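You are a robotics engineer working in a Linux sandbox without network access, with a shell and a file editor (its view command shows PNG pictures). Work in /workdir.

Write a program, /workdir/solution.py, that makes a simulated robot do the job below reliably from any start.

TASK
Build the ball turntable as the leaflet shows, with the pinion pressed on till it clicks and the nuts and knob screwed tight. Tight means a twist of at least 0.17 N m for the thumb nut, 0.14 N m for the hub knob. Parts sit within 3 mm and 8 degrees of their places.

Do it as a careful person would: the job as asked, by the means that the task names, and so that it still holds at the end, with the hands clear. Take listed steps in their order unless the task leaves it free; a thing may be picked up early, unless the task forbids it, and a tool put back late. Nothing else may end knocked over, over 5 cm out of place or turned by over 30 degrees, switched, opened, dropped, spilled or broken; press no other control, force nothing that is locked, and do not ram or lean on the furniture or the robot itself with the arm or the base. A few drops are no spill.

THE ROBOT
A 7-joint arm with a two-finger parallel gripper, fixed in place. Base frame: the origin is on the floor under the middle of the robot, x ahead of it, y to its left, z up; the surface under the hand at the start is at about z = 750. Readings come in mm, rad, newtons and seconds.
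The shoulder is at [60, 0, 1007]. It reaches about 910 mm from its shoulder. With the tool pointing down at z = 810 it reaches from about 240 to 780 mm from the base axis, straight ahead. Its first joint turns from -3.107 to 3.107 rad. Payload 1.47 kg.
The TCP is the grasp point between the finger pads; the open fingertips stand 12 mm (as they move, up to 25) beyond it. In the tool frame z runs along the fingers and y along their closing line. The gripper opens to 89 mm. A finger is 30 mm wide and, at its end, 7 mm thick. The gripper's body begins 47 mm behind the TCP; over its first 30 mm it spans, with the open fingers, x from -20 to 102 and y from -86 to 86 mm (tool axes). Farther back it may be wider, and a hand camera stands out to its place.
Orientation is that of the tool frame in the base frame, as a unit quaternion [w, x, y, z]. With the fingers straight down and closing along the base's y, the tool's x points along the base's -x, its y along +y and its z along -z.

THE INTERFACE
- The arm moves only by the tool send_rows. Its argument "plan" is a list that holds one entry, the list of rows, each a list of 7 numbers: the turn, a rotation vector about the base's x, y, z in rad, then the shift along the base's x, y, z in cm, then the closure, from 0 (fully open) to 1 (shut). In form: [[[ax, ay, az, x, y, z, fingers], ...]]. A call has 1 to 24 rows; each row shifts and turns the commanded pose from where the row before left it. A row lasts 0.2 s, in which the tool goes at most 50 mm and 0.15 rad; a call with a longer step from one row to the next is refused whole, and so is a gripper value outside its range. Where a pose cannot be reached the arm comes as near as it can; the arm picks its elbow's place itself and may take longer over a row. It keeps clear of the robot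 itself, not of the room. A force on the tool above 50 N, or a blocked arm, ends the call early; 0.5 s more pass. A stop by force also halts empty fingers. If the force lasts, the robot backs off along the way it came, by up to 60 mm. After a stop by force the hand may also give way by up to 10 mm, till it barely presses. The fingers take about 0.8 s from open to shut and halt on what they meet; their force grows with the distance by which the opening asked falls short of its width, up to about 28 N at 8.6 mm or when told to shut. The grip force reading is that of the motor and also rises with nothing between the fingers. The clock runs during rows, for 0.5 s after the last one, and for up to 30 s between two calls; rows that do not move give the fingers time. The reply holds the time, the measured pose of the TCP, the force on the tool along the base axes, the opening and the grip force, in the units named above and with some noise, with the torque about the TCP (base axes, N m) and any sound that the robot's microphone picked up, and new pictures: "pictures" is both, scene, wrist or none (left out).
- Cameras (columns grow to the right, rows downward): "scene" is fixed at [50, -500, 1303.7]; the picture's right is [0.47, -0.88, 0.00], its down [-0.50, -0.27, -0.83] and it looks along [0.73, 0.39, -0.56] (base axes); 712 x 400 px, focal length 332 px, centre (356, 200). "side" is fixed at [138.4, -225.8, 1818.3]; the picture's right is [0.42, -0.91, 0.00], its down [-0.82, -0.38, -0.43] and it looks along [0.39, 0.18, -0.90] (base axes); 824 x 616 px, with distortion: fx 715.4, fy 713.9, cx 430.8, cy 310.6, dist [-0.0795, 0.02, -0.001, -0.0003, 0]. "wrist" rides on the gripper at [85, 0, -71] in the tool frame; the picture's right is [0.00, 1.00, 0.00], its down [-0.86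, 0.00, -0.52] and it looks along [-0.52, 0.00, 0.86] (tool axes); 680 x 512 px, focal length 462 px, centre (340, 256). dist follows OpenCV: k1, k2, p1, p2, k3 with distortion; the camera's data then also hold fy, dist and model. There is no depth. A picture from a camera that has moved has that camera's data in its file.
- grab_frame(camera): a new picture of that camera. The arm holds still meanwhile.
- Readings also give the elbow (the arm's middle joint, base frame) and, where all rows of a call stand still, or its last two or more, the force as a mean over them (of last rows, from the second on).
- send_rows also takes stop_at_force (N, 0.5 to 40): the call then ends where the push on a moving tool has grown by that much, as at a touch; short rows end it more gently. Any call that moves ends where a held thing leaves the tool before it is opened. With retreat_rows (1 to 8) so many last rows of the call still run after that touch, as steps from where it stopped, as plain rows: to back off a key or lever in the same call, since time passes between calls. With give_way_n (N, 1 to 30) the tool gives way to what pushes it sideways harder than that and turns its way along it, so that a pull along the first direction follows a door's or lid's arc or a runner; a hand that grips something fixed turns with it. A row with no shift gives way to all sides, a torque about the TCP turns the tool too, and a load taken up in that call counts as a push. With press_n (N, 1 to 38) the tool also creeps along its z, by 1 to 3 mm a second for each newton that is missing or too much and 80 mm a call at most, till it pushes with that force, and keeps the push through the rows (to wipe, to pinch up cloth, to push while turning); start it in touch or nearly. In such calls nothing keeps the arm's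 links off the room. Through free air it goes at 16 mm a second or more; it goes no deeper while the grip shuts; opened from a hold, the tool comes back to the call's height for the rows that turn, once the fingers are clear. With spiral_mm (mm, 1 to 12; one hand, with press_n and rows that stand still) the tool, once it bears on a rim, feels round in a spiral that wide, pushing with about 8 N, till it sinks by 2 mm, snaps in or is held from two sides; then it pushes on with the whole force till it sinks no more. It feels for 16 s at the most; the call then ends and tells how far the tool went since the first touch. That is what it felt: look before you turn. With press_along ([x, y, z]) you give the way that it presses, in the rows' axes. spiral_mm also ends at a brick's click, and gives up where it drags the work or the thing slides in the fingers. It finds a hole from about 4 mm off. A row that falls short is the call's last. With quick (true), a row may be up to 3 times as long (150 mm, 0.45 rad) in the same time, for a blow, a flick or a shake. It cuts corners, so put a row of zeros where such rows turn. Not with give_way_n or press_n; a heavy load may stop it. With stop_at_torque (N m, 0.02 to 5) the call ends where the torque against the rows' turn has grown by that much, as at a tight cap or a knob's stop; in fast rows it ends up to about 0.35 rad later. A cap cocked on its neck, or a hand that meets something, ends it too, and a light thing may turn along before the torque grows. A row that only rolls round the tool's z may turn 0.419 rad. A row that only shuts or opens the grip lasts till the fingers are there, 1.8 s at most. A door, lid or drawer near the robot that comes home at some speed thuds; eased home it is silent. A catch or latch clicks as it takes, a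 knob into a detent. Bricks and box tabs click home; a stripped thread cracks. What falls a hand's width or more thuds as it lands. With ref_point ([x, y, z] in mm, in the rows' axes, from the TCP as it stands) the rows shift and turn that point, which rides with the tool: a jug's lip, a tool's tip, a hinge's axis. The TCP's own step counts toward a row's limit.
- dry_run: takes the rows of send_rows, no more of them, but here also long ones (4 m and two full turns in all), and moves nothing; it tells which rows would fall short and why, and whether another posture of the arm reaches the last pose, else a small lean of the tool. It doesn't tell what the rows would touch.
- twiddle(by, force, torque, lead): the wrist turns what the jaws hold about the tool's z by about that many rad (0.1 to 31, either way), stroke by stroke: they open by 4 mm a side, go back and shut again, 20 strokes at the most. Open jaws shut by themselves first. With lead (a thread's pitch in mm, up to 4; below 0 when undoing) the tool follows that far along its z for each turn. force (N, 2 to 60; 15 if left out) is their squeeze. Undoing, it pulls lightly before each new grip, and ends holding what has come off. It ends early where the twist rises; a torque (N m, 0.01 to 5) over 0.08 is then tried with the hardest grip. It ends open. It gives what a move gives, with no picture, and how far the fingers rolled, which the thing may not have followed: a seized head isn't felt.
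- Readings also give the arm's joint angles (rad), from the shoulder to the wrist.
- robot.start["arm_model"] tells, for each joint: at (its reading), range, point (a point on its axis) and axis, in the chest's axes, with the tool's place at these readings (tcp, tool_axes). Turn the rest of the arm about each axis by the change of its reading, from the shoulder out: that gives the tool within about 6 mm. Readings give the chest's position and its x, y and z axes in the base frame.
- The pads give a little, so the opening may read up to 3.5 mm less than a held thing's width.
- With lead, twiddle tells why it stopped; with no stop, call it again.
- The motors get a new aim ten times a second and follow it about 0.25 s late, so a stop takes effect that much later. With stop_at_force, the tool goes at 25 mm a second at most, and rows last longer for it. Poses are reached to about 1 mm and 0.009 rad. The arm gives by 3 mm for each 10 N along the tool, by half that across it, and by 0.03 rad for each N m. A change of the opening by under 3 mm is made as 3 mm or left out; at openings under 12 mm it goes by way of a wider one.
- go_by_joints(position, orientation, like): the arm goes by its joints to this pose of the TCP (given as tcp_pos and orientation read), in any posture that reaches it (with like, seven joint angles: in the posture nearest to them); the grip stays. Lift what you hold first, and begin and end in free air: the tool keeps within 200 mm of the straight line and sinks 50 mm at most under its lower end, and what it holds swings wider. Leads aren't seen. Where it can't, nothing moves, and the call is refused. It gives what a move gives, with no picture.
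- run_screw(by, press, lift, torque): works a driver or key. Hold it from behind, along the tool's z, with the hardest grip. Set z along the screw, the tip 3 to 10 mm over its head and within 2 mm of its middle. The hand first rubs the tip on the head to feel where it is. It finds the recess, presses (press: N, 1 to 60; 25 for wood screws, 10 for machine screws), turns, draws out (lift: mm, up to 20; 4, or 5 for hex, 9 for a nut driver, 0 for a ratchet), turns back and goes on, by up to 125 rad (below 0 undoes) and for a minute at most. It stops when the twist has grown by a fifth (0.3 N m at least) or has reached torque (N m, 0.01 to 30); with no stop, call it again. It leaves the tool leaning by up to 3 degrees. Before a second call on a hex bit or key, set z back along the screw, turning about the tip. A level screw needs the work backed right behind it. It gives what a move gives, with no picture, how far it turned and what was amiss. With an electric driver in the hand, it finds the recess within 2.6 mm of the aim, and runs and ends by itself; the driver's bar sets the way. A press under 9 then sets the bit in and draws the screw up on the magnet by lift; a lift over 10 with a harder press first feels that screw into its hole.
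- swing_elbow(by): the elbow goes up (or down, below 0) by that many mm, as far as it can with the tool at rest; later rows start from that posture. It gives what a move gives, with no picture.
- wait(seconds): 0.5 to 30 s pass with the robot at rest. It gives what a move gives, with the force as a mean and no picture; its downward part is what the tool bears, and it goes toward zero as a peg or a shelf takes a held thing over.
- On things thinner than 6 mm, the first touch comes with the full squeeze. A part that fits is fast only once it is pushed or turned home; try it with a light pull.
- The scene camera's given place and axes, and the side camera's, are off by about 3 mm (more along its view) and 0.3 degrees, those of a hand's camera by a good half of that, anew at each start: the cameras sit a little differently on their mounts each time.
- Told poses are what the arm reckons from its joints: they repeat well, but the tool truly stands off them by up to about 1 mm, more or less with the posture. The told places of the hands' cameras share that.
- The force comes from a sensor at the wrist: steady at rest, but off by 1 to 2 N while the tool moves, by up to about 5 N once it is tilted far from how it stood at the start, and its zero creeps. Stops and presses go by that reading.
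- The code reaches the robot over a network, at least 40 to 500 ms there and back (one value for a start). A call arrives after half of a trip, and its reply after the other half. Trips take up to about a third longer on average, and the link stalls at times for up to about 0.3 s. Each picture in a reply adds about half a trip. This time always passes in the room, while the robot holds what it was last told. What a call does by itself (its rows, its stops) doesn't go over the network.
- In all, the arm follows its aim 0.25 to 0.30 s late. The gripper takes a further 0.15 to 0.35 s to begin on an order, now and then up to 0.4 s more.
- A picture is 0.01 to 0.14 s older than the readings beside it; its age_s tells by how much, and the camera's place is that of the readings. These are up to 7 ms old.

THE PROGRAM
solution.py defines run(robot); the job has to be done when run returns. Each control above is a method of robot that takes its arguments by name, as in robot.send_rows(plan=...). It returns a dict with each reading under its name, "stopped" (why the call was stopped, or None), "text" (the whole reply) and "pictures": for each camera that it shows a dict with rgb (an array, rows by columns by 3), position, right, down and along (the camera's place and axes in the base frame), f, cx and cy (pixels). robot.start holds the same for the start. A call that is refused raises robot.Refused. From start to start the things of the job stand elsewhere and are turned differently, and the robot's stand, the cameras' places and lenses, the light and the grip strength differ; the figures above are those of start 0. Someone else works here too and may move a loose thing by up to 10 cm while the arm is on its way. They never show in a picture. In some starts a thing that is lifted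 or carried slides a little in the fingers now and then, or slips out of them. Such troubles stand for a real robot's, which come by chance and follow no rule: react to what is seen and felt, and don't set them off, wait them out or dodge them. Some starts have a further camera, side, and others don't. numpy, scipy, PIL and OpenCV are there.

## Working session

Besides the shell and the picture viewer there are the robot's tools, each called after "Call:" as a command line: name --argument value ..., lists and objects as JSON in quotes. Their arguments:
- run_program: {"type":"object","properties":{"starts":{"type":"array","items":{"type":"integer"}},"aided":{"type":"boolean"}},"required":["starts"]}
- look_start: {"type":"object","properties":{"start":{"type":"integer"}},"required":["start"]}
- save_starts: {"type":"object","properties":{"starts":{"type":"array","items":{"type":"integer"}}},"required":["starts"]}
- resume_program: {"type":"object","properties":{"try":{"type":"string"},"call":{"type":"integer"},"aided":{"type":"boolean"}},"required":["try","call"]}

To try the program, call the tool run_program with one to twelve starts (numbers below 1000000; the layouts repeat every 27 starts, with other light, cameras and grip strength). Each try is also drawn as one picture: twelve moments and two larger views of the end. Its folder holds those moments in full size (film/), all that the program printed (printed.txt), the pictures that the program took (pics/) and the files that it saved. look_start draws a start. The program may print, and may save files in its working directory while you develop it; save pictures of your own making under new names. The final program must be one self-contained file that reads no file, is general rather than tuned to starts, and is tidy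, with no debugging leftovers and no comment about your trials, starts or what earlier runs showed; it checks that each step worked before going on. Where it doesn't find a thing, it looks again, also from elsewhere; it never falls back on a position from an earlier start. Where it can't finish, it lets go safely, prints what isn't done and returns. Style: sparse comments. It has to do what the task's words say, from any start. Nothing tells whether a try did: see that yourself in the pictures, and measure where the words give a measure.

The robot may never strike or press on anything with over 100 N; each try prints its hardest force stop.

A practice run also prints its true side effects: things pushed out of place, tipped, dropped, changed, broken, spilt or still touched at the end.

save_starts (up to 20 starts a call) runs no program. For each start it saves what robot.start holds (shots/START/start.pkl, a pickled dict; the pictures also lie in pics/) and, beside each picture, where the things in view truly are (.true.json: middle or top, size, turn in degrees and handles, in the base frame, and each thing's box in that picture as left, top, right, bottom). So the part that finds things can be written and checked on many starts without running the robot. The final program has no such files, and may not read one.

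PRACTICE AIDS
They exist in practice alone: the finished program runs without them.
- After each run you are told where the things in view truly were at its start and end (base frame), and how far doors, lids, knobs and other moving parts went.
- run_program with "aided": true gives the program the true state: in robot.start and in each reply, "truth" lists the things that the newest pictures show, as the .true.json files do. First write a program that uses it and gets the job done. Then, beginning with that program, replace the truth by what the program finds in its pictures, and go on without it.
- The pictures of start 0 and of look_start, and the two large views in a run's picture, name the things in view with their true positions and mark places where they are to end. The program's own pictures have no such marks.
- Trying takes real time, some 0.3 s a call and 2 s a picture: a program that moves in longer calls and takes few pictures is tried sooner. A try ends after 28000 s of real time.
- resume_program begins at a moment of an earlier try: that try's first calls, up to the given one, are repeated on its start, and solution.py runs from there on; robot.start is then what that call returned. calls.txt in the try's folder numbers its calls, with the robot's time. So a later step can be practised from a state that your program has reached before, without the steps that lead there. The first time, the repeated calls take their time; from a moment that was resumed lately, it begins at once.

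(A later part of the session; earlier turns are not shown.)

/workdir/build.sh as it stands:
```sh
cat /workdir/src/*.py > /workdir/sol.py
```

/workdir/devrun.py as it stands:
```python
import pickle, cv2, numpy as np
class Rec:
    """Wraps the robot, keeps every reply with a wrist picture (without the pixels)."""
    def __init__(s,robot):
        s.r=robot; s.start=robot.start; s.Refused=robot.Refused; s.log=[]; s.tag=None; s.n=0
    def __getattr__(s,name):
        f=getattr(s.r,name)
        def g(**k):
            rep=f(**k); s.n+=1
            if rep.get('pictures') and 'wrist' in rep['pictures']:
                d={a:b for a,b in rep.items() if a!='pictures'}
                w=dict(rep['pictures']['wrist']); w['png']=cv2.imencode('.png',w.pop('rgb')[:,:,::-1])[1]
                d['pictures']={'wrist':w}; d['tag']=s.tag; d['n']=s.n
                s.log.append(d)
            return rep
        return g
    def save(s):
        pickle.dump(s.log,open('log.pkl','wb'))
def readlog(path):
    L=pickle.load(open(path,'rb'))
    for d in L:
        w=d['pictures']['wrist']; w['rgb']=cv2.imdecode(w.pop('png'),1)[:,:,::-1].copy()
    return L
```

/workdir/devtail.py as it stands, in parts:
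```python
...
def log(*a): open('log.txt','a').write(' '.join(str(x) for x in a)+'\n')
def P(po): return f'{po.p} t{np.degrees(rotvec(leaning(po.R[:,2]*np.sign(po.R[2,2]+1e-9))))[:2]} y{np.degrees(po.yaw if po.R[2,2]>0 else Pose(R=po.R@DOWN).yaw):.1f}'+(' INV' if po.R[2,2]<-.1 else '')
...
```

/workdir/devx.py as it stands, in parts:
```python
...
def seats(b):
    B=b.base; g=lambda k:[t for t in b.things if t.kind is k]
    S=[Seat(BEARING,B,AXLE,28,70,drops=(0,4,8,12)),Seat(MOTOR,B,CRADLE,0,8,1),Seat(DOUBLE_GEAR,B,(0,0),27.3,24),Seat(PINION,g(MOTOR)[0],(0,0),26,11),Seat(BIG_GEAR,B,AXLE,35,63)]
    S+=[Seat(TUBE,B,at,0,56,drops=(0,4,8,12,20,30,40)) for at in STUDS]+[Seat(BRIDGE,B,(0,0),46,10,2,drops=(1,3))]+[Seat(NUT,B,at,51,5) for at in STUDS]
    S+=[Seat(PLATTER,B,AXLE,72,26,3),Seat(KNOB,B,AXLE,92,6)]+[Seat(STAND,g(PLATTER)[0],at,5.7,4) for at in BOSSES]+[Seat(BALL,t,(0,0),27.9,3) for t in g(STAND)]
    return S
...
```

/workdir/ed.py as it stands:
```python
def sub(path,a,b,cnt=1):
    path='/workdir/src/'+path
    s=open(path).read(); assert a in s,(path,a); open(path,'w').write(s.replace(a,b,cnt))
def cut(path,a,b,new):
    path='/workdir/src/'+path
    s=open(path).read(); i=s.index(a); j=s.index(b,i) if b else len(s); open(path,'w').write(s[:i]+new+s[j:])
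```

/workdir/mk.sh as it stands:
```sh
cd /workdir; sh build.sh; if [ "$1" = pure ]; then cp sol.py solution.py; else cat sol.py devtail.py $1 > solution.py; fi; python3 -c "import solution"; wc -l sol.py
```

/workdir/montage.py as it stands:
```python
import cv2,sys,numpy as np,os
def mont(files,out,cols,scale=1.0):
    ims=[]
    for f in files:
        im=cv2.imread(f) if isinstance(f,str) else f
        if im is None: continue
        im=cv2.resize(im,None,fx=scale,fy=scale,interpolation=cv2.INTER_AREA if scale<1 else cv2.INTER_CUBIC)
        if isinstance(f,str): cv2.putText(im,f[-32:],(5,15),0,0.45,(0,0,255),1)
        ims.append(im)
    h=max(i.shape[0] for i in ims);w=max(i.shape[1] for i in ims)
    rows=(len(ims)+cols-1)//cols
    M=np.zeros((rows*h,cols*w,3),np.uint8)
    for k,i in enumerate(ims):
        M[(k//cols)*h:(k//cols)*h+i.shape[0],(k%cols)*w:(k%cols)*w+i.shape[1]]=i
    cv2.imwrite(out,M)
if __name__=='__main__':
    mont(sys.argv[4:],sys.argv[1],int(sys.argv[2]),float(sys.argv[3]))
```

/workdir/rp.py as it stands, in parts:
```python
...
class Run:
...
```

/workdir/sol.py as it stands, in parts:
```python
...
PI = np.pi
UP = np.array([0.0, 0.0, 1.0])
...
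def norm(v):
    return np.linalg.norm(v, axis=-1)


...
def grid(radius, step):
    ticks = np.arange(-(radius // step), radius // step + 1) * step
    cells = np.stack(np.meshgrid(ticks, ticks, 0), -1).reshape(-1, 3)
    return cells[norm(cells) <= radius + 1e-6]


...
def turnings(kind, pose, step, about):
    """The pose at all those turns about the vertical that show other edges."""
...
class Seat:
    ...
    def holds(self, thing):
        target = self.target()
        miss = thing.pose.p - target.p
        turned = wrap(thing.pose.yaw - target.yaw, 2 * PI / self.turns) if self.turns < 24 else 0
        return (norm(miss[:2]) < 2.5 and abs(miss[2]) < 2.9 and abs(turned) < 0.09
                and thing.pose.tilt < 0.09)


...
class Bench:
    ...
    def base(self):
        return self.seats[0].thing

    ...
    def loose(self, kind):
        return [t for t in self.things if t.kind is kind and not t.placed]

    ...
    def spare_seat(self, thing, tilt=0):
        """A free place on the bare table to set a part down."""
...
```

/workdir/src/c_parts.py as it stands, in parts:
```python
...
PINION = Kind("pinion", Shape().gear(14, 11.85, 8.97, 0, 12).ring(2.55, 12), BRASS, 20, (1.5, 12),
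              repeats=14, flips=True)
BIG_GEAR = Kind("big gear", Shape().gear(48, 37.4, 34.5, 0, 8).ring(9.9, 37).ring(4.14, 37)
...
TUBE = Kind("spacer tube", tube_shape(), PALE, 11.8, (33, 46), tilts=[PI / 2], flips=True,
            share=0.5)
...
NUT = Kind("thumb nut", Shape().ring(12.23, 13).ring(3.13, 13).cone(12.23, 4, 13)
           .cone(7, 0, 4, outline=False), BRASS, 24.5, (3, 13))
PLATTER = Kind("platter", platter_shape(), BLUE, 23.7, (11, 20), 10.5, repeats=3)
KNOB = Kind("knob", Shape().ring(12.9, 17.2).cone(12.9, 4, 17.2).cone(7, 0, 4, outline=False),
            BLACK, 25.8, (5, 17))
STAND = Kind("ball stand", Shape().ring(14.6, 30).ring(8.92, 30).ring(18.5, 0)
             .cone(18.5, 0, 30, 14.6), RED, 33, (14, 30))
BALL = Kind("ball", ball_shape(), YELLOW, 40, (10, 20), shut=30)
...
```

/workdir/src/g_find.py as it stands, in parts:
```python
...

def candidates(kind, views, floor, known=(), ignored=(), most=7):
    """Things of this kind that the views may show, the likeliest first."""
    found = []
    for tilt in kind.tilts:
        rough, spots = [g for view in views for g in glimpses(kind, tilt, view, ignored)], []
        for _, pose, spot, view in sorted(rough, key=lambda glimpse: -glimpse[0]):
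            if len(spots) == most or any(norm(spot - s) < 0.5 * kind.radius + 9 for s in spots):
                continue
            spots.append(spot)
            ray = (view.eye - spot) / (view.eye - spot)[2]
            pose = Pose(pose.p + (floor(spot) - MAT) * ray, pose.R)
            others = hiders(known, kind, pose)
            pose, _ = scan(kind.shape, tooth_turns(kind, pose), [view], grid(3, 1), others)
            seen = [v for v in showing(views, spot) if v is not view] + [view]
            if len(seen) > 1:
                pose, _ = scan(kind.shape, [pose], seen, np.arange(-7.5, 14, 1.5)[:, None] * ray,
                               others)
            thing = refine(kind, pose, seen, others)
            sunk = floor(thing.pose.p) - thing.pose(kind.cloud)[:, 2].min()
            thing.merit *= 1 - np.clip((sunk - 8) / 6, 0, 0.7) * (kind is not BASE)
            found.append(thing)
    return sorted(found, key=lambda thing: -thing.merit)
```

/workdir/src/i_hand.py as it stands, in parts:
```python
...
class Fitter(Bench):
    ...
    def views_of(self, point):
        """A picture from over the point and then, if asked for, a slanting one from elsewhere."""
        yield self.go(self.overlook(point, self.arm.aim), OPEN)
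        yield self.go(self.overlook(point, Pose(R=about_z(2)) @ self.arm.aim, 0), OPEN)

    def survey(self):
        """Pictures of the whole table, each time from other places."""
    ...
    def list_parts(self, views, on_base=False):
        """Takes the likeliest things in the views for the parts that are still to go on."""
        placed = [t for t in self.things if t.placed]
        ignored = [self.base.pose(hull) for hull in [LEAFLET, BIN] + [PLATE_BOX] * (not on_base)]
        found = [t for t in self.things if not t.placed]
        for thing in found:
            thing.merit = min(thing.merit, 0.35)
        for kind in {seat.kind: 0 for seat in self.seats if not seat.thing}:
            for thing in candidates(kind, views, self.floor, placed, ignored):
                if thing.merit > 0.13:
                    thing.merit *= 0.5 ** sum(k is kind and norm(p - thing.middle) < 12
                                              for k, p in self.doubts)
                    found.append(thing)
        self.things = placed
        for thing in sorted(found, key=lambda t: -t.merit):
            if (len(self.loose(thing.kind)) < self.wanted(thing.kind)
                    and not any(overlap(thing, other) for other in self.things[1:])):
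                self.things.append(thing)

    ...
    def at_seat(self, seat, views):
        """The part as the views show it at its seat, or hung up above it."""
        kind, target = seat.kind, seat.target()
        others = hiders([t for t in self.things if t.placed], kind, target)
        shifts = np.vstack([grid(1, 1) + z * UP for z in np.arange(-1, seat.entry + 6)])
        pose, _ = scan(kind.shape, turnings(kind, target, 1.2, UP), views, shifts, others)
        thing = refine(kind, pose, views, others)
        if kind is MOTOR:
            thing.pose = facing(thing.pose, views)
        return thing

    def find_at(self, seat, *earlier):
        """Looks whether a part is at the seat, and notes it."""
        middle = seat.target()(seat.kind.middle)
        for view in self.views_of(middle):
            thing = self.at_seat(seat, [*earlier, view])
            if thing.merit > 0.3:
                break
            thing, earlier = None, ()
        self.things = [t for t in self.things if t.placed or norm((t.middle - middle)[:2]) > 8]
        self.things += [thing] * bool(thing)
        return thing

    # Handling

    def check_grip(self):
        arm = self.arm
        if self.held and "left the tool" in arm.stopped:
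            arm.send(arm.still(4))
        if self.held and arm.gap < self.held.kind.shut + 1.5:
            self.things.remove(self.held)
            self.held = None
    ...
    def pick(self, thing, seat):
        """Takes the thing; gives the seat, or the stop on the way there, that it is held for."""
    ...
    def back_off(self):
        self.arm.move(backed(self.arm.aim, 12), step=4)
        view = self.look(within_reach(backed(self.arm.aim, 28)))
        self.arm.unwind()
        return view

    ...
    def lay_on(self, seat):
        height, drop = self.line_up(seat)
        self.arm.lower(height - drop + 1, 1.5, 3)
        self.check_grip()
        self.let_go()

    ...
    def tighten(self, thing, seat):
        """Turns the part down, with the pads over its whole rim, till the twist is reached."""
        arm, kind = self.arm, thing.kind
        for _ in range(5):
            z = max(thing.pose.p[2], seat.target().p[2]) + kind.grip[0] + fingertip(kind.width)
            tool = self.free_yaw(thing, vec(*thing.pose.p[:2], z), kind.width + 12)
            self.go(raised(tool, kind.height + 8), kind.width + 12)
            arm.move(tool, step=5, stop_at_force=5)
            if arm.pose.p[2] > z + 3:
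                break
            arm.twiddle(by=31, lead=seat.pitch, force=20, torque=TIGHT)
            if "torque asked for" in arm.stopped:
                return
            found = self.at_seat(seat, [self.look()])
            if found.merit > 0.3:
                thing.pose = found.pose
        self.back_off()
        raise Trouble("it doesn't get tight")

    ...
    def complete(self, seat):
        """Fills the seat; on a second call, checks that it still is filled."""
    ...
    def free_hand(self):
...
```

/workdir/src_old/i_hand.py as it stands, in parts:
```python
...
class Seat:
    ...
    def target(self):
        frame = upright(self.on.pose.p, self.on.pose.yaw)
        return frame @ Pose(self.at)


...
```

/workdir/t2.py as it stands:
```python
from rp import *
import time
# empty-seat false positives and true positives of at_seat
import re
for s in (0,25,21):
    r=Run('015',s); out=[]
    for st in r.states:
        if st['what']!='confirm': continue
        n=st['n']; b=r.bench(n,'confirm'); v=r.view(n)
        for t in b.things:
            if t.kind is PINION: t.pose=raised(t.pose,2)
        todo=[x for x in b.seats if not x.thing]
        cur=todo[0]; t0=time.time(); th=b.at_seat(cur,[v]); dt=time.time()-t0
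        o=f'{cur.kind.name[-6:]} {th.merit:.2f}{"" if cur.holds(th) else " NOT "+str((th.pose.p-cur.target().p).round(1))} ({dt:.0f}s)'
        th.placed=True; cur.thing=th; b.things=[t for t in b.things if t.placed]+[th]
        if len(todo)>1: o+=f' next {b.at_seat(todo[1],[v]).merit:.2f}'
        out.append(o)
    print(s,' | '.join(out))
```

```bash
cd /workdir && python3 - <<'E'
from ed import *
cut('i_hand.py','    def find_at(','    # Handling','''    def find_at(self, seat, *views):
        """Looks from two places whether a part is at the seat, and notes it."""
        middle = seat.target()(seat.kind.middle)
        for view in self.views_of(middle):
            views += (view,)
            if len(views) > 1:
                thing = self.at_seat(seat, views[-2:])
                if thing.merit > 0.3 and (seat.pitch or seat.holds(thing)):
                    break
        self.things = [t for t in self.things if t.placed or norm((t.middle - middle)[:2]) > 8]
        if thing.merit > 0.3:
            self.things.append(thing)
            return thing

''')
sub('i_hand.py','''grid(1, 1) + z * UP for z''','''grid(1.6, 0.8) + z * UP for z''')
sub('i_hand.py','''turnings(kind, target, 1.2, UP)''','''turnings(kind, target, 0.8, UP)''')
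s=open('t2.py').read()
s=s.replace("v=r.view(n)","v=r.view(n); v0=r.view(max(k for k in r.raw if k<n))").replace("cur,[v]","cur,[v0,v]").replace("todo[1],[v]","todo[1],[v0,v]").replace("(0,25,21)","(0,25,21,3,8,2,23,10)").replace("cur.kind.name[-6:]","cur.kind.name[-3:]").replace(" ({dt:.0f}s)","").replace(" next ","/")
open('t2.py','w').write(s)
E
sh mk.sh; time python3 t2.py
```

```text
1518 sol.py
0 ing 0.75/0.14 | tor 0.68/0.02 | ear 0.51/0.00 | ion 0.49/0.00 | ear 0.66/0.04 | ube 0.61/0.04 | ube 0.62/0.00 | dge 0.39/0.00 | nut 0.66/0.00 | nut 0.73/0.00 | ter 0.51/0.00 | nob 0.55/0.00 | and 0.69/0.00 | and 0.68/0.00 | and 0.69/0.00 | all 0.78/0.00 | all 0.77/0.00 | all 0.75
25 ing 0.74/0.15 | tor 0.72/0.09 | ear 0.73/0.00 | ion 0.57/0.00 | ear 0.67/0.04 | ube 0.66/0.03 | ube 0.70/0.00 | dge 0.45/0.00 | nut 0.69/0.00 | nut 0.75/0.00 | ter 0.51/0.00 | nob 0.61/0.00 | and 0.70/0.00 | and 0.70/0.00 | and 0.72/0.01 | all 0.80/0.00 | all 0.79/0.00 | all 0.82
21 ing 0.77/0.15 | tor 0.72/0.08 | ear 0.71/0.00 | ion 0.59/0.00 | ear 0.68/0.03 | ube 0.60/0.00 | ube 0.68/0.00 | dge 0.61/0.00 | nut 0.74/0.00 | nut 0.69/0.00 | ter 0.54/0.00 | nob 0.57/0.00 | and 0.70/0.00 | and 0.70/0.00 | and 0.76/0.00 | all 0.79/0.00
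3 ing 0.74/0.14 | tor 0.69/0.05 | ear 0.63/0.00 | ion 0.58/0.00 | ear 0.63/0.05 | ube 0.58/0.00 | ube 0.67/0.00 | dge 0.44/0.00
8 ing 0.74/0.14 | tor 0.69/0.02 | ear 0.60/0.11 | ion 0.64/0.00 | ear 0.67/0.02 | ube 0.65/0.00 | ube 0.50/0.00 | dge 0.37/0.00 | nut 0.71/0.00
2 ing 0.76/0.14 | tor 0.72/0.03 | ear 0.54/0.00 | ion 0.59/0.00 | ear 0.67/0.00 | ube 0.62/0.00 | ube 0.72/0.00 | dge 0.45/0.00 | nut 0.75/0.00
23 ing 0.75/0.14 | tor 0.64/0.04 | ear 0.68/0.00 | ion 0.48/0.00 | ear 0.64/0.04 | ube 0.61/0.00 | ube 0.65/0.00 | dge 0.49/0.00 | nut 0.76/0.00
10 ing 0.74/0.14 | tor 0.70/0.05 | ear 0.70/0.01 | ion 0.57/0.00 | ear 0.65/0.05 | ube 0.65/0.00
real	1m17.445s
user	1m16.131s
sys	0m0.573s
```

```bash
cd /workdir && python3 - <<'E'
from ed import *
sub('i_hand.py','thing.merit > 0.3 and','thing.merit > 0.25 and')
sub('i_hand.py','        if thing.merit > 0.3:','        if thing.merit > 0.25:')
sub('i_hand.py','if found.merit > 0.3:','if found.merit > 0.25:')
sub('c_parts.py','''              repeats=14, flips=True)''','''              repeats=14, tilts=[PI / 2], flips=True)''')
sub('c_parts.py','BRASS, 24.5, (3, 13))','BRASS, 24.5, (3, 13), tilts=[PI / 2, PI])')
sub('c_parts.py','BLACK, 25.8, (5, 17))','BLACK, 25.8, (5, 17), tilts=[PI / 2, PI])')
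sub('c_parts.py','RED, 33, (14, 30))','RED, 33, (14, 30), tilts=[1.7, PI])')
sub('g_find.py','known=(), ignored=(), most=7):','known=(), ignored=(), most=7, tipped=False):')
sub('g_find.py','    for tilt in kind.tilts:\n','    for tilt in kind.tilts if tipped or kind is TUBE else (0,):\n')
sub('i_hand.py','candidates(kind, views, self.floor, placed, ignored):','candidates(kind, views, self.floor, placed, ignored,\n                                    tipped=self.surveys > 1):')
E
cat > x_scr.py <<'E'

_grasps=grasps; INV=[False]
def grasps(kind,tipping,inverted): return _grasps(kind,tipping,inverted or INV[0])
def tip_over(f,thing,tilt):
    INV[0]=tilt>2.4
    stop=f.spare_seat(thing,tilt)
    f.next_stops=lambda t,s:[stop]
    if thing.pose.tilt>.7:
        def m(t,views,r): return True
        f.measure=m
    try:
        f.pick(thing,stop); f.lay_on(stop); f.back_off()
        log('PUT',thing.kind.name,P(thing.pose),thing.middle)
        for v in f.views_of(thing.middle): log('SHOT',thing.kind.name,round(tilt,2),f.arm.robot.n,thing.middle)
    except Trouble as e:
        log('FAILED',e); INV[0]=False; f.free_hand()
    f.__dict__.pop('measure',None); del f.next_stops; INV[0]=False
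def scramble(f):
    nuts,stands=f.loose(NUT),f.loose(STAND); knob,pin=f.loose(KNOB)[0],f.loose(PINION)[0]
    for t,tilts in ((nuts[0],[PI/2,PI]),(nuts[1],[PI/2]),(knob,[PI/2,PI][:1+(f.base.pose.p[1]>0)]),(stands[0],[1.7,PI]),(stands[1],[1.7]),(pin,[PI/2])):
        for tilt in tilts:
            if t in f.things: tip_over(f,t,tilt)
def _run(robot):
    f=Fitter(robot); f.complete(f.seats[0]); scramble(f)
    log('SURVEY',robot.n); f.things=f.things[:1]; f.list_parts(f.survey())
E
sh mk.sh x_scr.py
```

```text
1519 sol.py
```

Call:
run_program --starts '[0,4]' --aided true

```text
start 0: the program ran to its end; ended at 102 s after 36 calls; force stops 0; side effects: none; picture: runs/016_start0/film.png
truly, at the start (base frame, mm): pancake stepper middle [395.0, 332.0, 768.0], turned 64.0 degrees; double gear middle [556.0, 279.0, 765.0], turned -17.0 degrees; ball bearing middle [568.0, 215.0, 767.0], turned -90.0 degrees; big gear middle [658.0, 158.0, 774.0], turned -90.0 degrees; spacer tube middle [685.0, 280.0, 779.0], turned -90.0 degrees; spacer tube middle [501.0, 77.0, 779.0], turned 43.0 degrees; bridge plate middle [538.0, 155.0, 767.0], turned 0.0 degrees; round platter middle [640.0, -212.0, 766.0], turned -90.0 degrees; ball stand middle [695.0, -332.0, 771.0], turned -90.0 degrees; practice ball middle [459.0, -102.0, 776.0], turned -44.0 degrees; ball stand middle [611.0, -339.0, 771.0], turned 176.0 degrees; practice ball middle [409.0, -408.0, 770.0], turned 13.0 degrees; ball stand middle [550.0, -346.0, 771.0], turned -36.0 degrees; practice ball middle [502.0, -275.0, 776.0], turned -154.0 degrees; thumb nut middle [682.0, 30.0, 762.0], turned -90.0 degrees; thumb nut middle [682.0, -25.0, 762.0], turned -90.0 degrees
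truly, at the end (base frame, mm): pancake stepper middle [395.0, 332.0, 768.0], turned 64.0 degrees; double gear middle [556.0, 279.0, 765.0], turned -17.0 degrees; ball bearing middle [568.0, 215.0, 767.0], turned -90.0 degrees; big gear middle [658.0, 158.0, 774.0], turned -90.0 degrees; spacer tube middle [685.0, 280.0, 779.0], turned -90.0 degrees; spacer tube middle [501.0, 77.0, 779.0], turned 43.0 degrees; bridge plate middle [538.0, 155.0, 767.0], turned 0.0 degrees; round platter middle [640.0, -212.0, 766.0], turned -90.0 degrees; ball stand middle [695.0, -332.0, 771.0], turned -90.0 degrees; practice ball middle [459.0, -102.0, 776.0], turned -44.0 degrees; ball stand middle [611.0, -339.0, 771.0], turned 176.0 degrees; practice ball middle [409.0, -408.0, 770.0], turned 13.0 degrees; ball stand middle [550.0, -346.0, 771.0], turned -36.0 degrees; practice ball middle [502.0, -275.0, 776.0], turned -154.0 degrees; thumb nut middle [682.0, 30.0, 762.0], turned -90.0 degrees; thumb nut middle [405.0, 27.0, 763.0], turned 149.0 degrees
CRASH ry: _run(robot)
         ~~~~^^^^^^^
  File "solution.py", line 1601, in _run
    log('SURVEY',robot.n); f.things=f.things[:1]; f.list_parts(f.survey())
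                                                               ~~~~~~~~^^
  File "solution.py", line 1166, in survey
    return [self.go(pose, OPEN) for pose in poses[::1 if arm.aim.p[1] > 0 else -1]]
            ~~~~~~~^^^^^^^^^^^^
  File "solution.py", line 1551, in g
    try: r=f(s,*a,**k)
           ~^^^^^^^^^^
  File "solution.py", line 1151, in go
    raise Trouble("the arm didn't get there")
<run_path>.Trouble: the arm didn't get there

start 4: the program ran to its end; ended at 141 s after 58 calls; force stops 0; side effects: none; picture: runs/016_start4/film.png
truly, at the start (base frame, mm): pancake stepper middle [500.0, 332.0, 773.0], turned 67.0 degrees; double gear middle [596.0, 402.0, 765.0], turned 149.0 degrees; ball bearing middle [618.0, 315.0, 767.0], turned -90.0 degrees; big gear middle [718.0, 233.0, 774.0], turned -75.0 degrees; spacer tube middle [735.0, 380.0, 779.0], turned -90.0 degrees; spacer tube middle [735.0, 334.0, 779.0], turned -90.0 degrees; bridge plate middle [588.0, 255.0, 767.0], turned 0.0 degrees; round platter middle [674.0, -108.0, 766.0], turned -104.0 degrees; ball stand middle [745.0, -232.0, 771.0], turned -90.0 degrees; practice ball middle [516.0, -32.0, 776.0], turned 42.0 degrees; ball stand middle [677.0, -232.0, 771.0], turned -90.0 degrees; practice ball middle [447.0, -119.0, 770.0], turned -73.0 degrees; ball stand middle [609.0, -232.0, 771.0], turned -90.0 degrees; practice ball middle [539.0, -261.0, 776.0], turned -105.0 degrees; thumb nut middle [732.0, 130.0, 762.0], turned -90.0 degrees; thumb nut middle [732.0, 75.0, 762.0], turned -90.0 degrees
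truly, at the end (base frame, mm): pancake stepper middle [500.0, 332.0, 773.0], turned 67.0 degrees; double gear middle [596.0, 402.0, 765.0], turned 149.0 degrees; ball bearing middle [618.0, 315.0, 767.0], turned -90.0 degrees; big gear middle [718.0, 233.0, 774.0], turned -75.0 degrees; spacer tube middle [735.0, 380.0, 779.0], turned -90.0 degrees; spacer tube middle [735.0, 334.0, 779.0], turned -90.0 degrees; bridge plate middle [588.0, 255.0, 767.0], turned 0.0 degrees; round platter middle [674.0, -108.0, 766.0], turned -104.0 degrees; ball stand middle [745.0, -232.0, 771.0], turned -90.0 degrees; practice ball middle [516.0, -32.0, 776.0], turned 42.0 degrees; ball stand middle [677.0, -232.0, 771.0], turned -90.0 degrees; practice ball middle [447.0, -119.0, 770.0], turned -73.0 degrees; ball stand middle [609.0, -232.0, 771.0], turned -90.0 degrees; practice ball middle [539.0, -261.0, 776.0], turned -105.0 degrees; thumb nut middle [452.0, 130.0, 763.0], turned 150.0 degrees; thumb nut middle [732.0, 74.0, 762.0], turned -90.0 degrees
CRASH ry: _run(robot)
         ~~~~^^^^^^^
  File "solution.py", line 1601, in _run
    log('SURVEY',robot.n); f.things=f.things[:1]; f.list_parts(f.survey())
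                                                               ~~~~~~~~^^
  File "solution.py", line 1166, in survey
    return [self.go(pose, OPEN) for pose in poses[::1 if arm.aim.p[1] > 0 else -1]]
            ~~~~~~~^^^^^^^^^^^^
  File "solution.py", line 1551, in g
    try: r=f(s,*a,**k)
           ~^^^^^^^^^^
  File "solution.py", line 1151, in go
    raise Trouble("the arm didn't get there")
<run_path>.Trouble: the arm didn't get there
```

```bash
cd /workdir && sed -n '11,80p' runs/016_start0/log.txt | grep -v '^  File\|^    [a-z~]* *[~^]' | cut -c1-200 | head -56; grep -A1 'STOP' runs/016_start4/log.txt | cut -c1-200 | head; python3 - <<'E'
from rp import *
r=Run('016',0)
for n,d in r.raw.items():
    if n>7: print(n,np.array(d['joint angles']),d['elbow'])
E
```

```text
DONE base t=19 cpu=20
  #9  9  pic t=37 [682.1 -74.3 831.4] F [0.  0.5 0.3] gap 88.8  
    meas thumb nut [682.  -25.5 757.5] t[0. 0.] y-0.0 m 0.73
    plan [682.  -37.7 787.6] t[28.6 -0. ] y90.0 INV 42.5 spare [404.3  26.4 750. ] 1.57
  #10  24   t=44 [682.1 -47.3 834.6] F [0.2 0.3 0.1] gap 42.0  
  #11  3  pic t=45 [681.3 -47.2 805.9] F [0.2 0.7 0.1] gap 42.0  
    meas thumb nut [682.  -25.5 756.7] t[ 0.1 -0. ] y-0.1 m 0.72
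    plan [681.9 -37.7 786.8] t[28.8 -0.1] y89.9 INV 42.5 spare [404.3  26.4 750. ] 1.57
  #12  1   t=47 [681.4 -47.2 806.1] F [0.2 0.7 0.3] gap 42.0  
  #13  3 stop_at=6  t=48 [681.7 -36.9 787.1] F [0.4 0.4 0.1] gap 42.0  
  #14  2   t=50 [681.7 -37.3 787.5] F [0.4 0.4 0.4] gap 24.8  
  #15  2 stop_at=15  t=51 [682.1 -37.5 797.3] F [ 0.1  0.5 -0.2] gap 24.8  
  #16  3  pic t=52 [681.6 -37.6 811.8] F [ 0.   0.7 -0.1] gap 24.8  
    hold [ 4.5 -0.  32.7] sup 1.00 n 71 world [681.6 -25.9 780.9] t[ 0.5 -0.4] y0.6
  #17  24   t=58 [442.3  -1.2 901.7] F [-0.2  0.7 -0.2] gap 24.8  
  #18  12  pic t=61 [392.2   6.5 789.3] F [ 0.1  0.3 -0.4] gap 24.8  
    hold [ 4.9 -0.2 32.9] sup 0.97 n 73 world [407.9  33.6 778.1] t[-78.2  44.2] y-31.0
  #19  1   t=62 [391.9   6.3 781.4] F [-0.1  0.6 -0.3] gap 24.8  
    lined up, height 7.9 drop 2 tool [391.9   6.3 781.4] t[ 53.2 -31.2] y-121.3 INV
  #20  5 stop_at=3  t=64 [392.1   6.6 775.6] F [0.  0.7 1.1] gap 24.8 STOP row 5: force 
  #21  2   t=66 [392.1   6.6 775.6] F [0.1 0.5 0. ] gap 33.6  
  #22  3   t=67 [386.4  -3.  780.9] F [ 0.1  0.5 -0.2] gap 33.6  
  #23  3  pic t=68 [373.9 -24.1 795.1] F [ 0.2  0.7 -0.3] gap 33.6  
  #24  6   t=70 [373.7 -24.1 794.5] F [ 0.2  0.4 -0.3] gap 33.6  
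PUT thumb nut [407.9  33.5 764.3] t[ 78.  -44.9] y151.1 [404.6  27.9 764.3]
  #25  15  pic t=74 [360.4  52.5 831.6] F [-0.2  0.6  0.5] gap 88.8  
SHOT thumb nut 1.57 25 [404.6  27.9 764.3]
  #26  22  pic t=78 [397.5  22.5 847.9] F [0.3 0.4 0.4] gap 88.8  
TROUBLE in go the arm didn't get there
FAILED the arm didn't get there
  #27  10  pic t=80 [383.2  -2.6 848.5] F [0.1 0.8 0.2] gap 88.8  
TROUBLE in go the arm didn't get there
FAILED the arm didn't get there
  #28  20  pic t=85 [639.6  56.4 831.2] F [-0.5  0.5  0.4] gap 88.8  
    meas thumb nut [680.7  29.3 757.4] t[0. 0.] y-0.0 m 0.73
    plan [672.1  37.9 787.5] t[-20.3 -20.3] y-45.0 INV 42.5 spare [404.3  26.4 750. ] 1.57
  #29  24   t=90 [653.3  51.3 831.8] F [-0.2  0.6  0.1] gap 42.0  
  #30  1  pic t=91 [653.3  51.2 831.7] F [-0.1  0.7  0.1] gap 42.0  
TROUBLE in go the arm didn't get there
FAILED the arm didn't get there
  #31  10  pic t=92 [653.1  50.7 834.5] F [0.1 0.4 0.2] gap 42.0  
TROUBLE in go the arm didn't get there
FAILED the arm didn't get there
  #32  15  pic t=94 [653.2  50.3 838.9] F [0.2 0.5 0.2] gap 88.8  
TROUBLE in go the arm didn't get there
FAILED the arm didn't get there
  #33  13  pic t=95 [652.9  49.2 844.1] F [-0.1  0.3  0.1] gap 88.8  
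TROUBLE in go the arm didn't get there
FAILED the arm didn't get there
  #34  10  pic t=98 [441.8 160.2 832.2] F [-0.1  0.4  0.1] gap 88.8  
    meas pinion [464.8 202.7 756.1] t[-0.4  0.4] y4.4 m 0.67
    plan [447.  206.3 781.5] t[ -5.6 -27.8] y-10.4 INV 38 spare [374.1 206.4 750. ] 1.57
  #35  22  pic t=101 [440.  176.3 830.9] F [-0.3  0.5  0. ] gap 37.6  
TROUBLE in go the arm didn't get there
FAILED the arm didn't get there
SURVEY 35
  #16  3  pic t=52 [731.6  61.3 800.1] F [0.4 0.  0.1] gap 0.0 STOP row 1: the held thing left the tool 
  #17  4   t=53 [731.4  61.5 800.1] F [0.4 0.2 0.2] gap 0.0  
--
  #30  5 stop_at=3  t=84 [442.8 107.4 777.3] F [ 0.6 -0.6  0.5] gap 24.8 STOP row 5: force 
  #31  2   t=86 [442.8 107.4 777.3] F [ 0.6 -0.6  0.2] gap 34.0  
--
  #47  5 stop_at=3  t=123 [409.7 230.3 776.2] F [ 0.7 -0.8  1. ] gap 26.0 STOP row 5: force 
  #48  2   t=124 [409.7 230.3 776.2] F [ 0.6 -0.7  0.2] gap 34.8  
8 [-0.07  0.22  0.09  1.94 -0.02  0.98 -1.54] [174.9, -3.0, 1281.1]
9 [-0.38  0.79  0.15  1.33  0.41  1.19 -2.02] [289.9, -84.1, 1176.0]
11 [-0.05  0.82 -0.27  1.37  0.73  1.22  0.97] [307.0, -27.1, 1171.0]
16 [-0.02  0.81 -0.3   1.39  0.75  1.22  0.98] [305.9, -19.0, 1173.9]
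18 [-0.23  0.2  -0.33  2.71  1.44  1.16 -2.88] [161.0, -41.0, 1284.0]
23 [-0.3   0.19 -0.4   2.71  1.31  1.2  -2.86] [151.0, -48.9, 1286.0]
25 [-0.99 -0.41  1.45  2.57  3.08 -0.36 -2.05] [43.0, 121.0, 1279.0]
26 [-1.    1.45  1.78  2.36  1.74 -1.65 -3.06] [259.9, -215.1, 1054.0]
27 [-1.3   1.8   1.95  2.52  1.67 -1.65 -3.06] [185.9, -266.3, 959.9]
28 [-0.43  1.17  1.27  1.57  1.47 -1.31 -1.45] [332.0, -69.0, 1107.0]
30 [-0.31  1.18  1.19  1.37  1.54 -1.34 -3.06] [340.0, -40.0, 1099.9]
31 [-0.3   1.14  1.14  1.38  1.59 -1.3  -3.07] [337.1, -36.0, 1110.1]
32 [-0.31  1.13  1.14  1.39  1.59 -1.3  -3.06] [336.0, -37.8, 1112.9]
33 [-0.31  1.12  1.15  1.38  1.6  -1.31 -3.06] [335.1, -38.0, 1115.2]
34 [-1.    1.04  1.66  2.38  1.81 -0.78 -2.76] [239.1, -184.2, 1158.2]
35 [-0.8   0.76  1.58  2.45  1.67 -0.77 -3.06] [237.8, -108.1, 1218.9]
36 [-0.84  0.85  1.67  2.44  1.66 -0.88 -3.06] [244.9, -126.1, 1204.0]
```

```bash
cd /workdir; ls; wc -l src/*; cat mk.sh; cat devtail.py
```

```text
__pycache__
build.sh
calib2.py
calib_dev.py
det_dev.py
devrun.py
devtail.py
devx.py
dims.py
dv.py
ed.py
fing_dev.py
lens.pkl
lib0.py
mk.sh
montage.py
pics
rp.py
runs
shots
show.sh
sol.py
sol_old.py
solution.py
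src
src_old
src_v1
st1.py
start0
t1.py
t2.py
t_pin.py
tr.sh
x_scr.py
  102 src/a_head.py
  124 src/b_shape.py
  138 src/c_parts.py
  138 src/d_view.py
   47 src/e_fit.py
  155 src/f_arm.py
  158 src/g_find.py
  260 src/h_plan.py
  397 src/i_hand.py
 1519 total
cd /workdir; sh build.sh; if [ "$1" = pure ]; then cp sol.py solution.py; else cat sol.py devtail.py $1 > solution.py; fi; python3 -c "import solution"; wc -l sol.py


# ======== DEV TAIL ========
import sys,pickle,time,traceback
np.set_printoptions(suppress=True,linewidth=200,precision=1)
def log(*a): open('log.txt','a').write(' '.join(str(x) for x in a)+'\n')
def P(po): return f'{po.p} t{np.degrees(rotvec(leaning(po.R[:,2]*np.sign(po.R[2,2]+1e-9))))[:2]} y{np.degrees(po.yaw if po.R[2,2]>0 else Pose(R=po.R@DOWN).yaw):.1f}'+(' INV' if po.R[2,2]<-.1 else '')
class Rec:
    def __init__(s,robot): s.r=robot; s.start=robot.start; s.Refused=robot.Refused; s.n=0; s.log=[]
    def __getattr__(s,name):
        f=getattr(s.r,name)
        def g(**k):
            s.n+=1; rep=f(**k); s.last=rep
            o=' '.join(f'{a[:7]}={b}' for a,b in k.items() if a not in('plan','position','orientation','like','press_along','pictures'))
            ex=' '.join(f'{a}={rep[a]}' for a in ('heard','fingers rolled','the tool went since the first touch') if a in rep)
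            st=str(rep['stopped'] or '').replace('the force on the tool changed by as much as was asked','force').split('; the commanded')[0].replace('stopped in ','')
            log(f"  #{s.n}",name.replace('send_rows',''),len(k['plan'][0]) if 'plan' in k else '',o,'pic' if 'pictures' in k else '',f"t={rep['time']:.0f}",np.array(rep['tcp_pos']),'F',np.array(rep['ft_force']),'gap',rep['finger_gap'],'STOP '+st[:170] if st else '',ex)
            if rep.get('pictures') and 'wrist' in rep['pictures']:
                d={a:b for a,b in rep.items() if a!='pictures'}
                w=dict(rep['pictures']['wrist']); w['png']=cv2.imencode('.png',w.pop('rgb')[:,:,::-1])[1]
                d['pictures']={'wrist':w}; d['n']=s.n; s.log.append(d)
            return rep
        return g
CALLS=[]
def pk(t): return (t.kind.name,t.pose.p,t.pose.R,t.placed,t.merit)
def state(b,what): CALLS.append(dict(n=b.arm.robot.n,what=what,lens=(b.lens.p,b.lens.R),things=[pk(t) for t in b.things],held=b.things.index(b.held) if b.held else None,hold=(b.hold.p,b.hold.R) if b.held else None))
def wrapm(name,after=None,before=None):
    f=getattr(Fitter,name)
    def g(s,*a,**k):
        if before: before(s,*a,**k)
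        t0=time.process_time()
        try: r=f(s,*a,**k)
        except Trouble as e:
            if not getattr(e,'seen',0): e.seen=1; log('TROUBLE in',name,e); state(s,'trouble '+name)
            raise
        if after: after(s,r,*a,**k)
        state(s,name); return r
    setattr(Fitter,name,g)
_refine=refine; LAST=[None]
def refine(*a):
    LAST[0]=_refine(*a); return LAST[0]
wrapm('measure',lambda s,r,t,*a:log('    meas' if r else '    MISS',t.kind.name,P(LAST[0].pose if not r else t.pose),f'm {LAST[0].merit:.2f}'))
wrapm('follow',lambda s,r,t,*a:log('    follow',t.kind.name,P(r.pose),f'sup {r.support:.2f} n {r.count}'))
wrapm('measure_hold',lambda s,r,v:log('    hold',r.pose.p,f'sup {r.support:.2f} n {r.count}','world',P(v.tool@r.pose)))
wrapm('at_seat',lambda s,r,seat,v:log('    at_seat',r.kind.name,r.pose.p-seat.target().p,P(r.pose),f'm {r.merit:.2f}'))
wrapm('list_parts',lambda s,r,*a,**k:log('LIST','; '.join(f"{t.kind.name[-6:]} {t.middle.round().astype(int)} t{np.degrees(t.pose.tilt):.0f} m{t.merit:.2f}" for t in s.things if not t.placed)))
wrapm('line_up',lambda s,r,seat:log(f'    lined up, height {r[0]:.1f} drop',r[1],'tool',P(s.arm.pose)))
wrapm('height_over',lambda s,r,seat:log(f'    height {r:.1f}'))
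wrapm('plan_grasp',lambda s,r,t,seat,*a:log('    plan',P(r[1]),r[2],'' if seat.on else f'spare {seat.at} {seat.tilt:.2f}') if r else log('    NO PLAN'))
wrapm('complete',lambda s,r,seat:log('DONE',seat.kind.name,f't={s.arm.reply["time"]:.0f} cpu={time.process_time():.0f}'),lambda s,seat:log('==',seat.kind.name))
for nm in ('approach','take','pick','go','slide_on','start_thread','tighten','lay_on','find_at','choose','bring','fit_part','check_grip'): wrapm(nm)
_run=run
def run(robot):
    robot=Rec(robot)
    try: _run(robot)
    except Exception: log(traceback.format_exc()); print('CRASH',traceback.format_exc()[-600:])
    pickle.dump(robot.log,open('log.pkl','wb')); pickle.dump(CALLS,open('states.pkl','wb'))
```

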